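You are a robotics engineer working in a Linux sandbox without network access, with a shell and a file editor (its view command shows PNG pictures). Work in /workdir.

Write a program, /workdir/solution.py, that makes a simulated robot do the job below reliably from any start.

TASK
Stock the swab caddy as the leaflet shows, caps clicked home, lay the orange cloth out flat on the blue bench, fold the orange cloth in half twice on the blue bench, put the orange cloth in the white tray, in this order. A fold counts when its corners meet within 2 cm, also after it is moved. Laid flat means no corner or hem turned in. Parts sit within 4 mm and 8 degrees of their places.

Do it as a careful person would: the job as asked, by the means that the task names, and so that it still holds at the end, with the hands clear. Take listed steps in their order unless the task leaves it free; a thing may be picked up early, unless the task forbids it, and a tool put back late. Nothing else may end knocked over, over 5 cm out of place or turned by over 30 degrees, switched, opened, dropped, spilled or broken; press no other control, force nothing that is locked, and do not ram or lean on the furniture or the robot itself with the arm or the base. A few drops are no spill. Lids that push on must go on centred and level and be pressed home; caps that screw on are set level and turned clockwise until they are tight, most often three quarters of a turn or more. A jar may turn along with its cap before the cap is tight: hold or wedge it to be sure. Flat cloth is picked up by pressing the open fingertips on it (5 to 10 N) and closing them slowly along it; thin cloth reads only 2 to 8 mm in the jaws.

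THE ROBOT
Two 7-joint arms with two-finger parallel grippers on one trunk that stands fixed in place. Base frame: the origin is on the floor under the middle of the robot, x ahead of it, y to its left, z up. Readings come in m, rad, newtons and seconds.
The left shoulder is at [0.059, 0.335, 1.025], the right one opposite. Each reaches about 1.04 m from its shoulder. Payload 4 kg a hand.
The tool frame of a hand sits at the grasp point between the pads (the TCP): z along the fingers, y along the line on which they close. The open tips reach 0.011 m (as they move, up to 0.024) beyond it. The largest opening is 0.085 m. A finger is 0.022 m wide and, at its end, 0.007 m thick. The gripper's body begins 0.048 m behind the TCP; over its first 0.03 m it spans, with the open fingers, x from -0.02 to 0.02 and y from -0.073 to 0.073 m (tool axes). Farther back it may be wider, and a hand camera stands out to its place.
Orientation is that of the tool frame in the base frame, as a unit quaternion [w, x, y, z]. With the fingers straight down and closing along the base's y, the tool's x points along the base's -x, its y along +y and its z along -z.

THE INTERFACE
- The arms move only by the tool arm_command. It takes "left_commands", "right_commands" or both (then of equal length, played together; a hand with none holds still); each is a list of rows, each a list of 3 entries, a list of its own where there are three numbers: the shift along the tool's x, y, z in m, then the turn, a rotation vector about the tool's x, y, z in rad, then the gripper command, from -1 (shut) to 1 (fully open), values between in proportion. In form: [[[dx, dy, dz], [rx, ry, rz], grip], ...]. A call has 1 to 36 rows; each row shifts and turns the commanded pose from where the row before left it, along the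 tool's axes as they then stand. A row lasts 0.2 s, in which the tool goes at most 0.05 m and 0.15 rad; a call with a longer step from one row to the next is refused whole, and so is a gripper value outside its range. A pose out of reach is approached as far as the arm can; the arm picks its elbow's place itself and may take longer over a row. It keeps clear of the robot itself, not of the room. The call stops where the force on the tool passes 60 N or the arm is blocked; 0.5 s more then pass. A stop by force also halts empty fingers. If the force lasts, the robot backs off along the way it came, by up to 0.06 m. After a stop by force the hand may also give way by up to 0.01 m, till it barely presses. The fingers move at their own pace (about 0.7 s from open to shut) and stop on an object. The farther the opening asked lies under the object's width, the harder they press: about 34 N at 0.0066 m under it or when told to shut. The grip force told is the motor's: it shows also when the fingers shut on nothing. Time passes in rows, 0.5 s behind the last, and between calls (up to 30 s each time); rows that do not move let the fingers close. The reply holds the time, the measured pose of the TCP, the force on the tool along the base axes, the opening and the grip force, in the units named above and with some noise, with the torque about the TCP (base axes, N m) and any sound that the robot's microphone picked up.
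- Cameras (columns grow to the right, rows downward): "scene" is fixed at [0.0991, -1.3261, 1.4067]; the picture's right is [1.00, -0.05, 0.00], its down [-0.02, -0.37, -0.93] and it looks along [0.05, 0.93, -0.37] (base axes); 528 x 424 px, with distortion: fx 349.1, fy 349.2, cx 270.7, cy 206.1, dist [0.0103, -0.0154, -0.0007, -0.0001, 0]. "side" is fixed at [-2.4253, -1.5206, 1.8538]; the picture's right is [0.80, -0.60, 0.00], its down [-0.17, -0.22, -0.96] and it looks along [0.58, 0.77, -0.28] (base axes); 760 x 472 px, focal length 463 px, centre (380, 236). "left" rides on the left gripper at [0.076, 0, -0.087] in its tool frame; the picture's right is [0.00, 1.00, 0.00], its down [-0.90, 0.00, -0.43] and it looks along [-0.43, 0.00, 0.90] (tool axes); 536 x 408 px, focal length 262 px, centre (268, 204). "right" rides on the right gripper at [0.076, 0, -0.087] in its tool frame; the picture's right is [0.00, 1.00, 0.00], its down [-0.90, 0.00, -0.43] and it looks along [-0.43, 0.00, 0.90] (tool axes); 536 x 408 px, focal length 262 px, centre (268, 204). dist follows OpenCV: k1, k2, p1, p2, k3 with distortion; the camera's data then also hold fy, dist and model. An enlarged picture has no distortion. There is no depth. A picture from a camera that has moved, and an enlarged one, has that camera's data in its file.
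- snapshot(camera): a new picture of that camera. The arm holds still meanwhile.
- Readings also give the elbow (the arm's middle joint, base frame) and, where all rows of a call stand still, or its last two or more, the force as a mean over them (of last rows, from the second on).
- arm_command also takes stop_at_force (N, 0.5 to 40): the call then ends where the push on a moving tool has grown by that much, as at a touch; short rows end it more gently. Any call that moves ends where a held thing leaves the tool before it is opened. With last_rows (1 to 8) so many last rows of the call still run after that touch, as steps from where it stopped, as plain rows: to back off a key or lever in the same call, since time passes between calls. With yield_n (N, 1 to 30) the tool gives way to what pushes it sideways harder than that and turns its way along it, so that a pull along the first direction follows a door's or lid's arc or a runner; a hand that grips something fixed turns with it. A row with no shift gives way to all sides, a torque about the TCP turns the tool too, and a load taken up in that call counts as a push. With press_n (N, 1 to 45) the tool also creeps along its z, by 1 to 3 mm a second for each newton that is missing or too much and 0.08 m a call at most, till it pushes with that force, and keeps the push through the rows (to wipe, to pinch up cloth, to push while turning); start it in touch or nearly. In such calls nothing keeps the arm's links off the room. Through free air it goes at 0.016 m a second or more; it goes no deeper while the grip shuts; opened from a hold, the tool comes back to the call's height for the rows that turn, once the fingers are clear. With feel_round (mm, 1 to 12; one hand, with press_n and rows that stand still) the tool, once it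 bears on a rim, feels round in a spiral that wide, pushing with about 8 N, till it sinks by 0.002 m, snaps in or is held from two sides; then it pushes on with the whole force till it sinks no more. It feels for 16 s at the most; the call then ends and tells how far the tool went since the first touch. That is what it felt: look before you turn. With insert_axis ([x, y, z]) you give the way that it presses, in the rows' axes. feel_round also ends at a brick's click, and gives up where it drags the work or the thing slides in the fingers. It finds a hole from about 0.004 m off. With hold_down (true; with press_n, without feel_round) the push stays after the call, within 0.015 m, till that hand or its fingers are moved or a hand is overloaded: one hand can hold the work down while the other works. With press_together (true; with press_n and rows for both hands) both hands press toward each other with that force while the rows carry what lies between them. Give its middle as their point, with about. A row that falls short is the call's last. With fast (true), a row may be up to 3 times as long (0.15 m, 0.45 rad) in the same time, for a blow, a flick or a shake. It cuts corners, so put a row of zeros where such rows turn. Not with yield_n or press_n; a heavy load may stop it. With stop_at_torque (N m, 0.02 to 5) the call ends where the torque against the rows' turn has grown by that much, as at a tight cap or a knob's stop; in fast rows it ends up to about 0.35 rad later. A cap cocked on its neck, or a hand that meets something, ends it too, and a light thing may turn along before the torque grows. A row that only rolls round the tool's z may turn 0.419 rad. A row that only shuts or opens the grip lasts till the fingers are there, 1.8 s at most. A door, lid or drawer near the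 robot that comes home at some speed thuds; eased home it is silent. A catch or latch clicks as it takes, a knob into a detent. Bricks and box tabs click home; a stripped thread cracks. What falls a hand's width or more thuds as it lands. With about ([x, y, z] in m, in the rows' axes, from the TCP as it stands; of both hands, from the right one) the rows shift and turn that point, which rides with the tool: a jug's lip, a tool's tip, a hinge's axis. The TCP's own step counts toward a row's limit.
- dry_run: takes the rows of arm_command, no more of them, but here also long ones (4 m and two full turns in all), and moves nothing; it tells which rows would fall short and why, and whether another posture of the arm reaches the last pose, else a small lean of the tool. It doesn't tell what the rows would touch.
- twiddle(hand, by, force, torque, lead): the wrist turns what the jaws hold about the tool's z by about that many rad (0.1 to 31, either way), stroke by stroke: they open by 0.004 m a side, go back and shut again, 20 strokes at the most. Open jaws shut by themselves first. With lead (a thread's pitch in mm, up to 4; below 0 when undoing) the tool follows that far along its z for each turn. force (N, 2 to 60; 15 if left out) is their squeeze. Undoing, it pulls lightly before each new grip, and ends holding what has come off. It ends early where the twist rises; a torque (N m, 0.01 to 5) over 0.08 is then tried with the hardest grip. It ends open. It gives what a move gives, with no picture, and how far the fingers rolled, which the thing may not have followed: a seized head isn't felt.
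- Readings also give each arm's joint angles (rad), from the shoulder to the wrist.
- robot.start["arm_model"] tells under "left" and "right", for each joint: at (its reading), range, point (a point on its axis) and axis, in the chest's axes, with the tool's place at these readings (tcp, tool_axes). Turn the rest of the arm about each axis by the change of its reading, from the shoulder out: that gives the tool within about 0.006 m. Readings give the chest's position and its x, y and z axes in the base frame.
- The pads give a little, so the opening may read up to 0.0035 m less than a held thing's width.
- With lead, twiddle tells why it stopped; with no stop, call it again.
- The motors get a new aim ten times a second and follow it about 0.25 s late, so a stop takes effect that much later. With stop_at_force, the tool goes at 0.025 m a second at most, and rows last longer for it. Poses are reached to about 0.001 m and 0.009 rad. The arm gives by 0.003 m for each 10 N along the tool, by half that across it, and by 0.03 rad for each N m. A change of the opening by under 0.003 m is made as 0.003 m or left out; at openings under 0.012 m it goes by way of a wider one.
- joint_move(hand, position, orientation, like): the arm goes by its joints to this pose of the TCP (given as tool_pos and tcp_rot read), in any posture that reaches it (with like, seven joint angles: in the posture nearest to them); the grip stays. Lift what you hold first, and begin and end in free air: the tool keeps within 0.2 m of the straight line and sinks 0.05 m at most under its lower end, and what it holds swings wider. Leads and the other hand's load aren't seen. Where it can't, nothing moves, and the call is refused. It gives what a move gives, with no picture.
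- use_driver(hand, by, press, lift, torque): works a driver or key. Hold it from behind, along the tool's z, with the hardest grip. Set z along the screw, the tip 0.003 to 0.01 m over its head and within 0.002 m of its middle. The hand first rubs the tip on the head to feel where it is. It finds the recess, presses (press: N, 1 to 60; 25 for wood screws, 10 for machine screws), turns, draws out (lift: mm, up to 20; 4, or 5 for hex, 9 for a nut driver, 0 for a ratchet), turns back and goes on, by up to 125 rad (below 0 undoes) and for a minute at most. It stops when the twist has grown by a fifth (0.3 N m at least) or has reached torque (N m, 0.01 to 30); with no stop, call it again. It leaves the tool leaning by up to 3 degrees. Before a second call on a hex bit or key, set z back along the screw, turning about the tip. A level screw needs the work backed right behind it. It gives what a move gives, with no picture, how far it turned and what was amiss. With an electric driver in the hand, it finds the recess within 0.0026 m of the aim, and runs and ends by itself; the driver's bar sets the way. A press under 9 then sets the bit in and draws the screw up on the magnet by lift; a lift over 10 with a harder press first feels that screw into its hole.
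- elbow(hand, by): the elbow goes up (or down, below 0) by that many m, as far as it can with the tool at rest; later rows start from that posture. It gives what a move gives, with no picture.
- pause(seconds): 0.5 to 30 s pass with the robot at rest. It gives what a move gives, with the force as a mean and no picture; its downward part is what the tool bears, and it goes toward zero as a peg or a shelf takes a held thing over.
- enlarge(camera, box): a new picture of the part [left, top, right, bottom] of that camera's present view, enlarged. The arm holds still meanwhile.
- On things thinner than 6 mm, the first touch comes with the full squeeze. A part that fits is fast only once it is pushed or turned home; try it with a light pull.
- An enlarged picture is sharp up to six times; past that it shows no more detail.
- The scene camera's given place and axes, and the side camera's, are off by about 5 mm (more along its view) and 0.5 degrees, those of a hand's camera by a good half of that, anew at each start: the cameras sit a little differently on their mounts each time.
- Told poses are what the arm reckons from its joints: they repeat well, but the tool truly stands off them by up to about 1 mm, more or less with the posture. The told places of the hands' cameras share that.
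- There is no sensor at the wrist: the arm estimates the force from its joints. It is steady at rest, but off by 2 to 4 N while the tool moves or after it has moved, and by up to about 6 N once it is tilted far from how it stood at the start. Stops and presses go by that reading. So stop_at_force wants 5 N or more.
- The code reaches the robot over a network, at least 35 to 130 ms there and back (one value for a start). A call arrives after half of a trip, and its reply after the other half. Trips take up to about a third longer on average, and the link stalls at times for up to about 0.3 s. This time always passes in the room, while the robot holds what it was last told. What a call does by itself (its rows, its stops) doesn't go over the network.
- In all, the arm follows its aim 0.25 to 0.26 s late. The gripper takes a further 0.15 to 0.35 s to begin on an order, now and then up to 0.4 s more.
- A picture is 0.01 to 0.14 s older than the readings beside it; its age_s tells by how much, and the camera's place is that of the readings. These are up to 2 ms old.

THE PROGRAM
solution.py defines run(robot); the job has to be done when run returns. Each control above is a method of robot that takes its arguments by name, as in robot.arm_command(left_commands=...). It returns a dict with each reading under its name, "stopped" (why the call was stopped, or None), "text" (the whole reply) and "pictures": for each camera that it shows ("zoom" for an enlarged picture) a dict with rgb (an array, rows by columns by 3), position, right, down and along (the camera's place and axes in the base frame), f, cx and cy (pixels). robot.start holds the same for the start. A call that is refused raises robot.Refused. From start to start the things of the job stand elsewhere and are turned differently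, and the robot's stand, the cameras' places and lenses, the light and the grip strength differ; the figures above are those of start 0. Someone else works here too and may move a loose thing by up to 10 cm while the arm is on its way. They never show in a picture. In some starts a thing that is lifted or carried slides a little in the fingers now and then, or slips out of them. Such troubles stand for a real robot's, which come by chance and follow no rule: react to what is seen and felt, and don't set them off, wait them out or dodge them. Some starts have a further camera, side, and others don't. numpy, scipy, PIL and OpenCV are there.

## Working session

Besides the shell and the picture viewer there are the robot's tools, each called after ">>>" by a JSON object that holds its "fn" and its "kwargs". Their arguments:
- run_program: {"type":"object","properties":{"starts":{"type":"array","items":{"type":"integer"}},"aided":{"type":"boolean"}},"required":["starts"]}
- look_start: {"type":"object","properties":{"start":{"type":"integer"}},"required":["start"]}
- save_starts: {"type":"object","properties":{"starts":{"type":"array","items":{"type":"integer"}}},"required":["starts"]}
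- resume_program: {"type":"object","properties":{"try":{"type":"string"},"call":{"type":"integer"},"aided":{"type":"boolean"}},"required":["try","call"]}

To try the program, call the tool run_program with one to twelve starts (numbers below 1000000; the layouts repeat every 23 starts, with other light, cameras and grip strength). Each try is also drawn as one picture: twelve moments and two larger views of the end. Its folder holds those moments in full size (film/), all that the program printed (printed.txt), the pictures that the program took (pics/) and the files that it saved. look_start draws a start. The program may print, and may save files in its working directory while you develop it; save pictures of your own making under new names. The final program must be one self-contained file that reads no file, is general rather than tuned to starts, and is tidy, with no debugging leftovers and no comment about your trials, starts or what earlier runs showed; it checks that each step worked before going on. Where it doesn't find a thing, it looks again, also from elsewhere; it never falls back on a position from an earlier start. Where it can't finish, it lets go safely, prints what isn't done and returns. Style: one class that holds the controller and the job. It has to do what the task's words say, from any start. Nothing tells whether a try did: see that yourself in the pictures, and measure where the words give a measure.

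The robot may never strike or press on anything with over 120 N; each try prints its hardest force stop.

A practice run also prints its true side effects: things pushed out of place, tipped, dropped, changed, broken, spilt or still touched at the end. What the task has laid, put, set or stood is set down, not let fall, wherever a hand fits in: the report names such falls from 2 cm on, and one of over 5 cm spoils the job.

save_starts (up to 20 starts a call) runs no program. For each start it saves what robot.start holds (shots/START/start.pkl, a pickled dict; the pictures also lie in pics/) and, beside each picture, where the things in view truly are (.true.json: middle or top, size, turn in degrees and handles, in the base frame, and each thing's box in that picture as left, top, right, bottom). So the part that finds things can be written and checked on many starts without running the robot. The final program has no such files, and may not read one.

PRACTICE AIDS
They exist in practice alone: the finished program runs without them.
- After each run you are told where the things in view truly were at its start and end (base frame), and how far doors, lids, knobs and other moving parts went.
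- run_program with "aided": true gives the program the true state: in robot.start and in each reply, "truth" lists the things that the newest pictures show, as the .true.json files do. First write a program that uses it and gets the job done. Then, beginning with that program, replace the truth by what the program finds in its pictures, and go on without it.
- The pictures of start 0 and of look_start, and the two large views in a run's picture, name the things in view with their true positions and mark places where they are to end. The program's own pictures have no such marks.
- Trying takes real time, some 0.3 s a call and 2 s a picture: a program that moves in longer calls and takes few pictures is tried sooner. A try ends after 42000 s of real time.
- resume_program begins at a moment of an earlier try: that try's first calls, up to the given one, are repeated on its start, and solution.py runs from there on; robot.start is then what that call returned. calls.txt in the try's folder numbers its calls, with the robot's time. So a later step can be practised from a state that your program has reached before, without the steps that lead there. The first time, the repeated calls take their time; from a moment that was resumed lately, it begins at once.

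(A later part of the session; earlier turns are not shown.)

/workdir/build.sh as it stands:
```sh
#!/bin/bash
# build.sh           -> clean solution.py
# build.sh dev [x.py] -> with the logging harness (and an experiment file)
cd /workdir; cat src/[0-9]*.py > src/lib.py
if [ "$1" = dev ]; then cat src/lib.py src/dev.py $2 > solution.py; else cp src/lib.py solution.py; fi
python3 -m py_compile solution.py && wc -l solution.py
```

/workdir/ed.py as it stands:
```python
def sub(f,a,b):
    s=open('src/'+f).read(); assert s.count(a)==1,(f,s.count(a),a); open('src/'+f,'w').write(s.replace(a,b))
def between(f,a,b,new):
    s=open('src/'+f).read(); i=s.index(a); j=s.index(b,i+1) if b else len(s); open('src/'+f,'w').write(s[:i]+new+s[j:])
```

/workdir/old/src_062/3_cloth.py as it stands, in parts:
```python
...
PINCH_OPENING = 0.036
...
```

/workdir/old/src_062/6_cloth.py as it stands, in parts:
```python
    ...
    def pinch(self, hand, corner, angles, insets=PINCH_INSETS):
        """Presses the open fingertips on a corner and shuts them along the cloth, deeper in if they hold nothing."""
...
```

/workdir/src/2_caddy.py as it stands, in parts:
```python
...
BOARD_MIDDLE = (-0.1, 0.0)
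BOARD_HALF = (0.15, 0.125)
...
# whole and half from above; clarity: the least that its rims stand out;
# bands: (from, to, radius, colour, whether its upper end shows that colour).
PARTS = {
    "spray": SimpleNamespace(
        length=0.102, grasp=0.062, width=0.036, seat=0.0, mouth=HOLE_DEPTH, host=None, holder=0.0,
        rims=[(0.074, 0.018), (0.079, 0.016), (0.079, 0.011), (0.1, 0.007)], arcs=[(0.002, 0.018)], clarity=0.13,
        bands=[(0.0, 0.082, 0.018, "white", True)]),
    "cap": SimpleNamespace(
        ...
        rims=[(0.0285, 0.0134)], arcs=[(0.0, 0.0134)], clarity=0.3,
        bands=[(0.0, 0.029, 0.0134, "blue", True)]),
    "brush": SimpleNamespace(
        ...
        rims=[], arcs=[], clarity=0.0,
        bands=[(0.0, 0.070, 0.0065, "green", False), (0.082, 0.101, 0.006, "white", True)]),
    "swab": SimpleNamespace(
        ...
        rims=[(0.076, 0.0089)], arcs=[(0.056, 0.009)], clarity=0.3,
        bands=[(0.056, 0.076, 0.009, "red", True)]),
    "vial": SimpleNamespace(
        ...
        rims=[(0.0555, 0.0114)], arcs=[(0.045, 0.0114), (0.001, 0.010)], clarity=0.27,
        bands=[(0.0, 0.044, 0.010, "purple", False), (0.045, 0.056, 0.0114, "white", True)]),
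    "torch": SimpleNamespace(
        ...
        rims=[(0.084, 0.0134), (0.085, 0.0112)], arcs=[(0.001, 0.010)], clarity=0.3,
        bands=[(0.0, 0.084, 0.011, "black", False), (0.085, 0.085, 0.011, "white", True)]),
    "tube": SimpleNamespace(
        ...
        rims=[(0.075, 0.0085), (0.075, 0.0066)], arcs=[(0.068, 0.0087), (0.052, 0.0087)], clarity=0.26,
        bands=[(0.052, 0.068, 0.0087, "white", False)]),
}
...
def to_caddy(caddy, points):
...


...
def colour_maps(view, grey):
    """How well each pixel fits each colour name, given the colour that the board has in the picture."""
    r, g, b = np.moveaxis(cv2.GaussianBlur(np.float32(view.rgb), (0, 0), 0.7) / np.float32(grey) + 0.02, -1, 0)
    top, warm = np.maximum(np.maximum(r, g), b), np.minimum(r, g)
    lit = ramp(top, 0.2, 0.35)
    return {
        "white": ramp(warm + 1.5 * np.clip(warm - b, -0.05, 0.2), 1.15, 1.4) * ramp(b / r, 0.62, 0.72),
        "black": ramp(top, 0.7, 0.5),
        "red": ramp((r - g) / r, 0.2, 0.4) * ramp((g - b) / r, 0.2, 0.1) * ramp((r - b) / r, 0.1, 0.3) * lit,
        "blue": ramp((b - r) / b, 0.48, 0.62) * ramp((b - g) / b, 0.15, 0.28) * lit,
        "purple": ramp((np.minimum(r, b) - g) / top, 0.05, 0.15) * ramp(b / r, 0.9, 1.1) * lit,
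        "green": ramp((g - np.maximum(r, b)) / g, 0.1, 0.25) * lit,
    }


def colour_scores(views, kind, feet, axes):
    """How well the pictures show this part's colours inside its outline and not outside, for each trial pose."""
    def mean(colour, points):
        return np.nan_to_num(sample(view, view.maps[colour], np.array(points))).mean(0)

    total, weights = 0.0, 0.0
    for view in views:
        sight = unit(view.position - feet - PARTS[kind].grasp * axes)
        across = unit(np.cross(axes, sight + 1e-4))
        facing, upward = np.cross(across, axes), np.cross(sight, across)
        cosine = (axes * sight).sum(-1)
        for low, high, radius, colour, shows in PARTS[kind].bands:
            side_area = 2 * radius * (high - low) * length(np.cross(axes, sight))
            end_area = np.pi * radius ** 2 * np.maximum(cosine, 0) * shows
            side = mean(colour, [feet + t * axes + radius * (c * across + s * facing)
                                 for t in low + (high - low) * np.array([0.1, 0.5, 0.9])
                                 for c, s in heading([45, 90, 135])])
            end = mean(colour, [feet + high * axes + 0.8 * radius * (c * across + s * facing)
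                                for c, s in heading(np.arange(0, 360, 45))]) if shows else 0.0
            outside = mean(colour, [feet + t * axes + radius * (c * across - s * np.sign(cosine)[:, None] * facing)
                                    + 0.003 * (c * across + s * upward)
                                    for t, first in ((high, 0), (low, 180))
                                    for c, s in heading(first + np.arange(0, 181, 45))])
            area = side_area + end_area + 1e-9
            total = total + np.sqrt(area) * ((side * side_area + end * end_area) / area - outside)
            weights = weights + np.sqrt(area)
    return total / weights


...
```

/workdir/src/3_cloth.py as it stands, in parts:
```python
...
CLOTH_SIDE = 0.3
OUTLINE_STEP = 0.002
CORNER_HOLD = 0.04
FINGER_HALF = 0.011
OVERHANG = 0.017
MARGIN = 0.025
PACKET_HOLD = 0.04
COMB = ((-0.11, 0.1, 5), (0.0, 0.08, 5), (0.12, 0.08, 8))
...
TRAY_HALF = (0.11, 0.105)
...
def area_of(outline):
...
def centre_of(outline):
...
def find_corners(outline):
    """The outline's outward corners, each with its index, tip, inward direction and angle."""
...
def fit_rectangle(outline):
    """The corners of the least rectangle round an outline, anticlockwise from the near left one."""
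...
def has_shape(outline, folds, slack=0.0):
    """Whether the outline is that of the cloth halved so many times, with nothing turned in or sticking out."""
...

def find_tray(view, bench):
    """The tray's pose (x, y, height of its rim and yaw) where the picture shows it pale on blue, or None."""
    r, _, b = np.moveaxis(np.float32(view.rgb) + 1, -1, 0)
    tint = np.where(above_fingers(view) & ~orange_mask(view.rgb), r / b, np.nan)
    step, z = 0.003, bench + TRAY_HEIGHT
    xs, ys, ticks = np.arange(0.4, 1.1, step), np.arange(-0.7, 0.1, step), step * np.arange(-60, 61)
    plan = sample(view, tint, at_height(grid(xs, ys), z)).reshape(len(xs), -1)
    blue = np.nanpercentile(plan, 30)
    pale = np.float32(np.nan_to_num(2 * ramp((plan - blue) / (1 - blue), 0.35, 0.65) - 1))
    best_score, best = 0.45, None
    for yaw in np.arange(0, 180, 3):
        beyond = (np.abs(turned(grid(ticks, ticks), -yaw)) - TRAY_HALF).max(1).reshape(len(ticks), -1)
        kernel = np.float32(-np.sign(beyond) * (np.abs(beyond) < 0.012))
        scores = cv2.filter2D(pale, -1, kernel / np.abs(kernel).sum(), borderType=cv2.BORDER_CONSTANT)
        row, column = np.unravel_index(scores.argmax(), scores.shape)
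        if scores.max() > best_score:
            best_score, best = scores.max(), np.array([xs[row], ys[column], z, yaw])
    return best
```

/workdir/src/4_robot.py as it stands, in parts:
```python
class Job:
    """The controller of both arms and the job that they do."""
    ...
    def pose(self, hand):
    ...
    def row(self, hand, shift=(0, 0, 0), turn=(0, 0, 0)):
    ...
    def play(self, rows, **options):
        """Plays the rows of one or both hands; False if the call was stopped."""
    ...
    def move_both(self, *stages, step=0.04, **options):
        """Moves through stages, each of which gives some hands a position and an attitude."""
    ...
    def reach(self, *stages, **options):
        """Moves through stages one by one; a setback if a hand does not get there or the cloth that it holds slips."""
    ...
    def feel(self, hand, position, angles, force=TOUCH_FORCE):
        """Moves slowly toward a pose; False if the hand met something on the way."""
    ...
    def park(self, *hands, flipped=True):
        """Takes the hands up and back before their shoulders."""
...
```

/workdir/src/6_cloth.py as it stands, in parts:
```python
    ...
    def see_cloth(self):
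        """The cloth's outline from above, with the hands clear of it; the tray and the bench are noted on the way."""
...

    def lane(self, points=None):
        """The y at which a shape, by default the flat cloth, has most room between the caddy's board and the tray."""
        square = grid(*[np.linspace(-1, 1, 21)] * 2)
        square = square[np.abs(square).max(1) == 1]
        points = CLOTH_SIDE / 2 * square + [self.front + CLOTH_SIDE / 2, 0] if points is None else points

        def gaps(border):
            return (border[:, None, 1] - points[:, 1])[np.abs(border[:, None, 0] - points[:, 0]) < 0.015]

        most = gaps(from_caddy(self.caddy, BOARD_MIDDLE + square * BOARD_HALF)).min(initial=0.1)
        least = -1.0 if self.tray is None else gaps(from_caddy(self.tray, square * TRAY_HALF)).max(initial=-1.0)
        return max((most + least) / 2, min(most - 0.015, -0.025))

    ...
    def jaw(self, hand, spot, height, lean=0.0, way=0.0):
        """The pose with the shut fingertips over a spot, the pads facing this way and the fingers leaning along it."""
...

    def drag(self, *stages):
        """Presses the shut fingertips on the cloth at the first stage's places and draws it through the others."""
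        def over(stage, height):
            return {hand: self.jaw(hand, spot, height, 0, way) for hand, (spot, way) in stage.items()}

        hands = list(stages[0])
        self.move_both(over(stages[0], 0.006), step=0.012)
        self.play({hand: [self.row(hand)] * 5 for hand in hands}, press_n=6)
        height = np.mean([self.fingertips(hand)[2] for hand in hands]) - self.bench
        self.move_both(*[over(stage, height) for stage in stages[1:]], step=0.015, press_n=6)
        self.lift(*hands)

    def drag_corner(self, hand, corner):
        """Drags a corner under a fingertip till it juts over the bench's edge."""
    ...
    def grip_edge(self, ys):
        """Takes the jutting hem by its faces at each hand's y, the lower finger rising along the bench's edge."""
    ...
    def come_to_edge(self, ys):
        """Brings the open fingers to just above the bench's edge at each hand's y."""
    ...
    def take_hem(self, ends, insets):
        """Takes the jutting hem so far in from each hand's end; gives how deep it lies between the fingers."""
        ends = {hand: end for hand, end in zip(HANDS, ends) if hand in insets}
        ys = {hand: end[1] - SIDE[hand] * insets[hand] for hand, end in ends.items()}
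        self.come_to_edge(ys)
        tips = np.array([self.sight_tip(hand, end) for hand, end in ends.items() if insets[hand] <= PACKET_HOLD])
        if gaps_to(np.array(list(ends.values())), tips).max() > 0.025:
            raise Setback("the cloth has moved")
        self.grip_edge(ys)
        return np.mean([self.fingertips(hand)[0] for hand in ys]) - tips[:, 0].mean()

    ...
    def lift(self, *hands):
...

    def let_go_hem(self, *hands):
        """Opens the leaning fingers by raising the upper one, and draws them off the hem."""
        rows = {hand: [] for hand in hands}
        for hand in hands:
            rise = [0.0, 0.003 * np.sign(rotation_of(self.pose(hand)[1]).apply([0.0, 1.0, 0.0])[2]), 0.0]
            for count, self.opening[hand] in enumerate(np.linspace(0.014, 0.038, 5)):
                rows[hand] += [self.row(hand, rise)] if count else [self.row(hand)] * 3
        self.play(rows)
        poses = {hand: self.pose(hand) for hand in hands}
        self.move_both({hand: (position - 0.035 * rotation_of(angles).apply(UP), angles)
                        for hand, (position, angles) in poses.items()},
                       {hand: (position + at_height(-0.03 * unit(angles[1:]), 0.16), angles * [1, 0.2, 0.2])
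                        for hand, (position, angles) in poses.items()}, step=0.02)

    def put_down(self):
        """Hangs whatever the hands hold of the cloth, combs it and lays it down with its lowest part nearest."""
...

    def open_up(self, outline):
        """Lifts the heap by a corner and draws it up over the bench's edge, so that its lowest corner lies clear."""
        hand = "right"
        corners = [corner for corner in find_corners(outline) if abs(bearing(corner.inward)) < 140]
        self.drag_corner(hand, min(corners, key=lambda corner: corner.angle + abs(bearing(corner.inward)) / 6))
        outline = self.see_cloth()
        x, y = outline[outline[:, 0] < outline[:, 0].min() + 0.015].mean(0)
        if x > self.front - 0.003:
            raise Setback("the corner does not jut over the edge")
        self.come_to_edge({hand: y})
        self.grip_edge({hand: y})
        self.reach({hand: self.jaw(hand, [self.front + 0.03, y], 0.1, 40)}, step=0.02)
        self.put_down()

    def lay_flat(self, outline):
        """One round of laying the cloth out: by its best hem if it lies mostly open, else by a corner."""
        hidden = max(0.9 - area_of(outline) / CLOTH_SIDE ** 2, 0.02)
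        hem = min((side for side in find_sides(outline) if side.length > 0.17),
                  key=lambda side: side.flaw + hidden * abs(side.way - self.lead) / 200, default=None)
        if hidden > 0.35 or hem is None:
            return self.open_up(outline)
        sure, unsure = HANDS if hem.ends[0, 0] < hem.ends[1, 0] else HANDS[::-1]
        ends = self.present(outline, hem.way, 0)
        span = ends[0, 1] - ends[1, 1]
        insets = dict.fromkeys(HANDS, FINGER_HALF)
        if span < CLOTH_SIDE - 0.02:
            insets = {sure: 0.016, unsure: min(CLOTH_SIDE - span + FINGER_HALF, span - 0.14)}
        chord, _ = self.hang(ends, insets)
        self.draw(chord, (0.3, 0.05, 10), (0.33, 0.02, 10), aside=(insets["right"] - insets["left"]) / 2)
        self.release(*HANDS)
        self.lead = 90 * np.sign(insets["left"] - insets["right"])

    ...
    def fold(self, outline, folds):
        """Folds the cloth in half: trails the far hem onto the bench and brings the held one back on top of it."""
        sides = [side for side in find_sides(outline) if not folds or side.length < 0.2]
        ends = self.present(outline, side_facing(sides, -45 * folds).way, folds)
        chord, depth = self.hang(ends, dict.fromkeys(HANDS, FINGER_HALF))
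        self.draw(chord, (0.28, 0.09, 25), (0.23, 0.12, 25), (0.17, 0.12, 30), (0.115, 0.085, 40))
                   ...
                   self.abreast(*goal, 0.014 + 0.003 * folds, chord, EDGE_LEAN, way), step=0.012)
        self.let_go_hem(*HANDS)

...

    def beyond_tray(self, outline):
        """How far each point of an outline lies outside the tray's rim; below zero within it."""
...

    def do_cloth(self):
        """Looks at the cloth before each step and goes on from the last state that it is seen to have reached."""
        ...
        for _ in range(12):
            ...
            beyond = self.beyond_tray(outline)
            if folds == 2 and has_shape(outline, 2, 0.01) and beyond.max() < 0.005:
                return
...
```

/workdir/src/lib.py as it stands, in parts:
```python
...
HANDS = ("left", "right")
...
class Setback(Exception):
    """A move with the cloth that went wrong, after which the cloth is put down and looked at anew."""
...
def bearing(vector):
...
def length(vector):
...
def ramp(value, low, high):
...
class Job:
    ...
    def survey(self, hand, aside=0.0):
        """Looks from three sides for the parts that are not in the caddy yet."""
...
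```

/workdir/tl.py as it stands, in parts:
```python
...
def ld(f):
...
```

View /workdir/v/m.png

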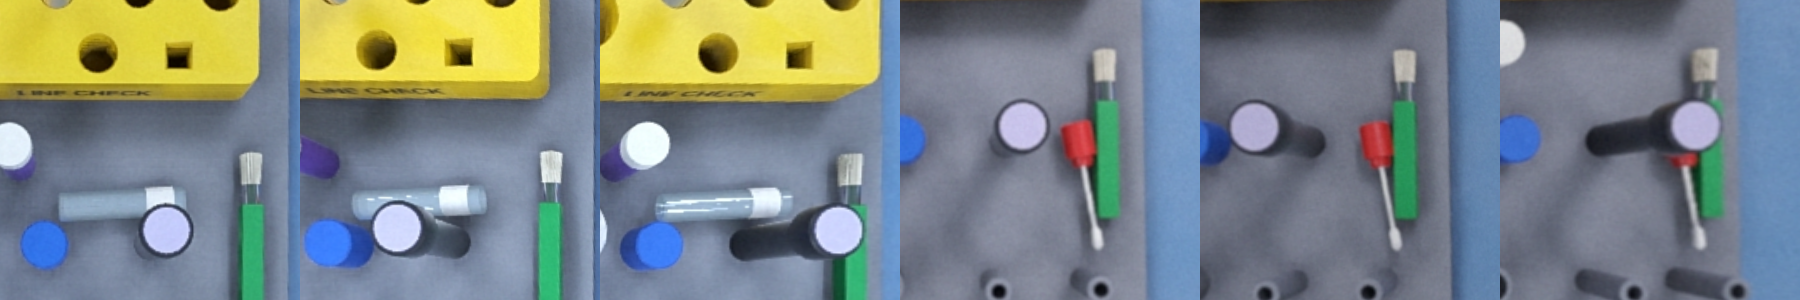

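```bash
cd /workdir && cp -r src old/src_065 && python3 - <<'EOF'
from ed import *
F='6_cloth.py'
sub(F,'''    def let_go_hem(self, *hands):
        """Opens the leaning fingers by raising the upper one, and draws them off the hem."""''','''    def let_go_hem(self, *hands, aside=0.0):
        """Opens the leaning fingers by raising the upper one, and draws them off the hem: so far outward, then back."""''')
sub(F,'''        poses = {hand: self.pose(hand) for hand in hands}
        self.move_both({hand: (position - 0.035''','''        if aside:
            self.play({hand: [self.row(hand, [aside / 5, 0.0, 0.0])] * 5 for hand in hands})
        poses = {hand: self.pose(hand) for hand in hands}
        self.move_both({hand: (position - 0.035''')
sub(F,"self.let_go_hem(*HANDS)","self.let_go_hem(*HANDS, aside=0.03)")
sub(F,"if insets[hand] <= PACKET_HOLD]","if len(ends) == 1 or insets[hand] < 0.04]")
between(F,"    def open_up","    def lay_flat",'''    def open_up(self, outline):
        """Lifts the heap by a corner and draws it up over the bench's edge, so that its lowest corner lies clear."""
        hand = "right"
        corners = [corner for corner in find_corners(outline) if abs(bearing(corner.inward)) < 140
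                   and self.is_free(np.linspace(corner.tip + CORNER_HOLD * corner.inward, [self.front, self.lane()], 12))]
        if not corners:
            self.pinch(centre_of(outline))
            return self.put_down()
        self.drag_corner(hand, min(corners, key=lambda corner: corner.angle + abs(bearing(corner.inward)) / 6))
        outline = self.see_cloth()
        x, y = outline[outline[:, 0] < outline[:, 0].min() + 0.015].mean(0)
        if x > self.front - 0.003:
            raise Setback("the corner does not jut over the edge")
        self.come_to_edge({hand: y})
        self.grip_edge({hand: y})
        self.reach({hand: self.jaw(hand, [self.front + 0.03, y], 0.1, 40)}, step=0.02)
        self.put_down()

''')
sub(F,"    def drag(self, *stages):",'''    def pinch(self, spot):
        """Presses the open fingertips on the cloth here, shuts them slowly along it and lifts it a little."""
        hand = HANDS[int(spot[1] < self.lane())]
        self.park(*HANDS)
        self.opening[hand] = PINCH_OPENING
        self.reach(*[{hand: self.jaw(hand, spot, height)} for height in (0.2, 0.08)])
        self.feel(hand, *self.jaw(hand, spot, -0.005))
        rows = [self.row(hand)] * 2
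        for self.opening[hand] in np.linspace(PINCH_OPENING, 0.0, 10)[1:]:
            rows.append(self.row(hand))
        self.play({hand: rows + [self.row(hand)] * 2}, press_n=7)
        self.lift(hand)

    def drag(self, *stages):''')
sub(F,"        if hidden > 0.35 or hem is None:","        if hidden > 0.35 or hem is None or not self.is_free(np.linspace(hem.ends, centre_of(outline), 8)[2:].reshape(-1, 2)):")
between(F,"    def beyond_tray","    def do_cloth","")
sub(F,"    def lane(self",'''    def beyond_tray(self, points):
        """How far each point lies outside the tray's rim; below zero within it."""
        return np.ones(len(points)) if self.tray is None else (np.abs(to_caddy(self.tray, points)) - TRAY_HALF).max(1)

    def is_free(self, points):
        """Whether a fingertip at these points is clear of the tray and of the caddy's board."""
        beside_board = (np.abs(to_caddy(self.caddy, points) - BOARD_MIDDLE) - BOARD_HALF).max(1)
        return min(self.beyond_tray(points).min(), beside_board.min()) > 0.015

    def lane(self''')
sub(F,"has_shape(outline, 2, 0.01) and beyond.max() < 0.005","is_packet(outline) and beyond.max() < 0.005")
F='3_cloth.py'
sub(F,"CORNER_HOLD = 0.04\n","CORNER_HOLD = 0.04\nPINCH_OPENING = 0.036\n")
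sub(F,"PACKET_HOLD = 0.04","PACKET_HOLD = 0.065")
sub(F,"def find_tray",'''def is_packet(outline):
    """Whether the outline is that of the cloth folded twice, also where it does not lie level."""
    box = fit_rectangle(outline)
    return area_of(outline) > 0.2 * CLOTH_SIDE ** 2 and length(box - np.roll(box, 1, 0)).max() < CLOTH_SIDE / 2 + 0.025


def find_tray''')

F='2_caddy.py'
sub(F,"# bands: (from, to, radius, colour, whether its upper end shows that colour).","# bands: (from, to, radius, colour, whether its upper end shows that colour); flanks: bands that show once it lies.")
sub(F,'bands=[(0.0, 0.082, 0.018, "white", True)]),','bands=[(0.0, 0.082, 0.018, "white", True)], flanks=[(0.087, 0.101, 0.007, "white", True)]),')
sub(F,'bands=[(0.0, 0.029, 0.0134, "blue", True)]),','bands=[(0.0, 0.029, 0.0134, "blue", True)], flanks=[]),')
sub(F,'(0.082, 0.101, 0.006, "white", True)]),','(0.082, 0.101, 0.006, "white", True)], flanks=[]),')
sub(F,'bands=[(0.056, 0.076, 0.009, "red", True)]),','bands=[(0.056, 0.076, 0.009, "red", True)], flanks=[(0.003, 0.05, 0.0012, "pale", False)]),')
sub(F,'(0.045, 0.056, 0.0114, "white", True)]),','(0.045, 0.056, 0.0114, "white", True)], flanks=[]),')
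sub(F,'(0.085, 0.085, 0.011, "white", True)]),','(0.085, 0.085, 0.011, "white", True)],\n        flanks=[(0.068, 0.084, 0.0134, "black", False)]),')
sub(F,'bands=[(0.052, 0.068, 0.0087, "white", False)]),','bands=[(0.052, 0.068, 0.0087, "white", False)], flanks=[(0.001, 0.048, 0.008, "pale", False)]),')
sub(F,'''        "black": ramp''','''        "pale": ramp(r / around, 1.05, 1.15),
        "black": ramp''')
sub(F,"    lit = ramp(top, 0.2, 0.35)\n","    lit = ramp(top, 0.2, 0.35)\n    around = cv2.medianBlur(np.uint8(np.clip(120 * r, 1, 255)), 101) / 120\n")
sub(F,"def colour_scores(views, kind, feet, axes):","def colour_scores(views, kind, feet, axes, lying):")
sub(F,"shows in PARTS[kind].bands:","shows in PARTS[kind].bands + lying * PARTS[kind].flanks:")
s=open('src/'+F).read().replace("colour_scores(views, kind, feet, axes)\n","colour_scores(views, kind, feet, axes, lying)\n"); open('src/'+F,'w').write(s)
EOF
./build.sh; cat > t.py <<'EOF'
from tl import *
class R: start={}
for pat in ('runs/023_start17/*survey.pkl','runs/065_start18/*survey.pkl','runs/023_start20/*survey.pkl'):
    Ds=[ld(g) for g in sorted(glob.glob(pat))[-3:]]; job=Job(R); vars(job).update(Ds[-1]['job']); views=[D['view'] for D in Ds]
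    it=iter(views); job.look=lambda *a:next(it); job.travel=lambda *a:0; job.track_caddy=lambda *a:0
    t=time.time(); job.survey('left'); print(pat,round(time.time()-t,1))
    for th in job.loose: print('  ',th.kind,np.round(1000*(th.foot+PARTS[th.kind].length/2*th.axis)),th.lying and round(bearing(th.axis)),round(th.score,2))
    print([(t['centre'],t['yaw']) for t in Ds[-1]['truth'] if t.get('tilt',0)>45])
EOF
python3 t.py
```

```text
1557 solution.py
runs/023_start17/*survey.pkl 0.9
   spray [686. 375. 799.] False 0.83
   cap [683. 314. 762.] False 0.89
   brush [688. 189. 754.] 0 0.9
   swab [599. 256. 786.] False 0.97
   swab [603. 203. 786.] False 0.97
   vial [734. 330. 776.] False 0.79
   torch [684. 250. 790.] False 0.61
   tube [709. 268. 756.] -87 0.6
[([0.708, 0.268, 0.757], 3.0), ([0.689, 0.19, 0.754], -90.0)]
runs/065_start18/*survey.pkl 0.7
   spray [686. 371. 799.] False 0.72
   cap [685. 308. 762.] False 0.85
   brush [690. 186. 754.] 1 0.84
   swab [655. 198. 757.] 12 0.53
   vial [733. 328. 776.] False 0.73
   torch [686. 247. 790.] False 0.59
[([0.69, 0.187, 0.754], -89.0), ([0.658, 0.199, 0.757], 101.0)]
runs/023_start20/*survey.pkl 0.7
   brush [691. 188. 755.] 0 0.99
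   torch [687. 247. 791.] False 0.66
[([0.69, 0.188, 0.754], -90.0), ([0.869, 0.294, 0.749], 7.0)]
```

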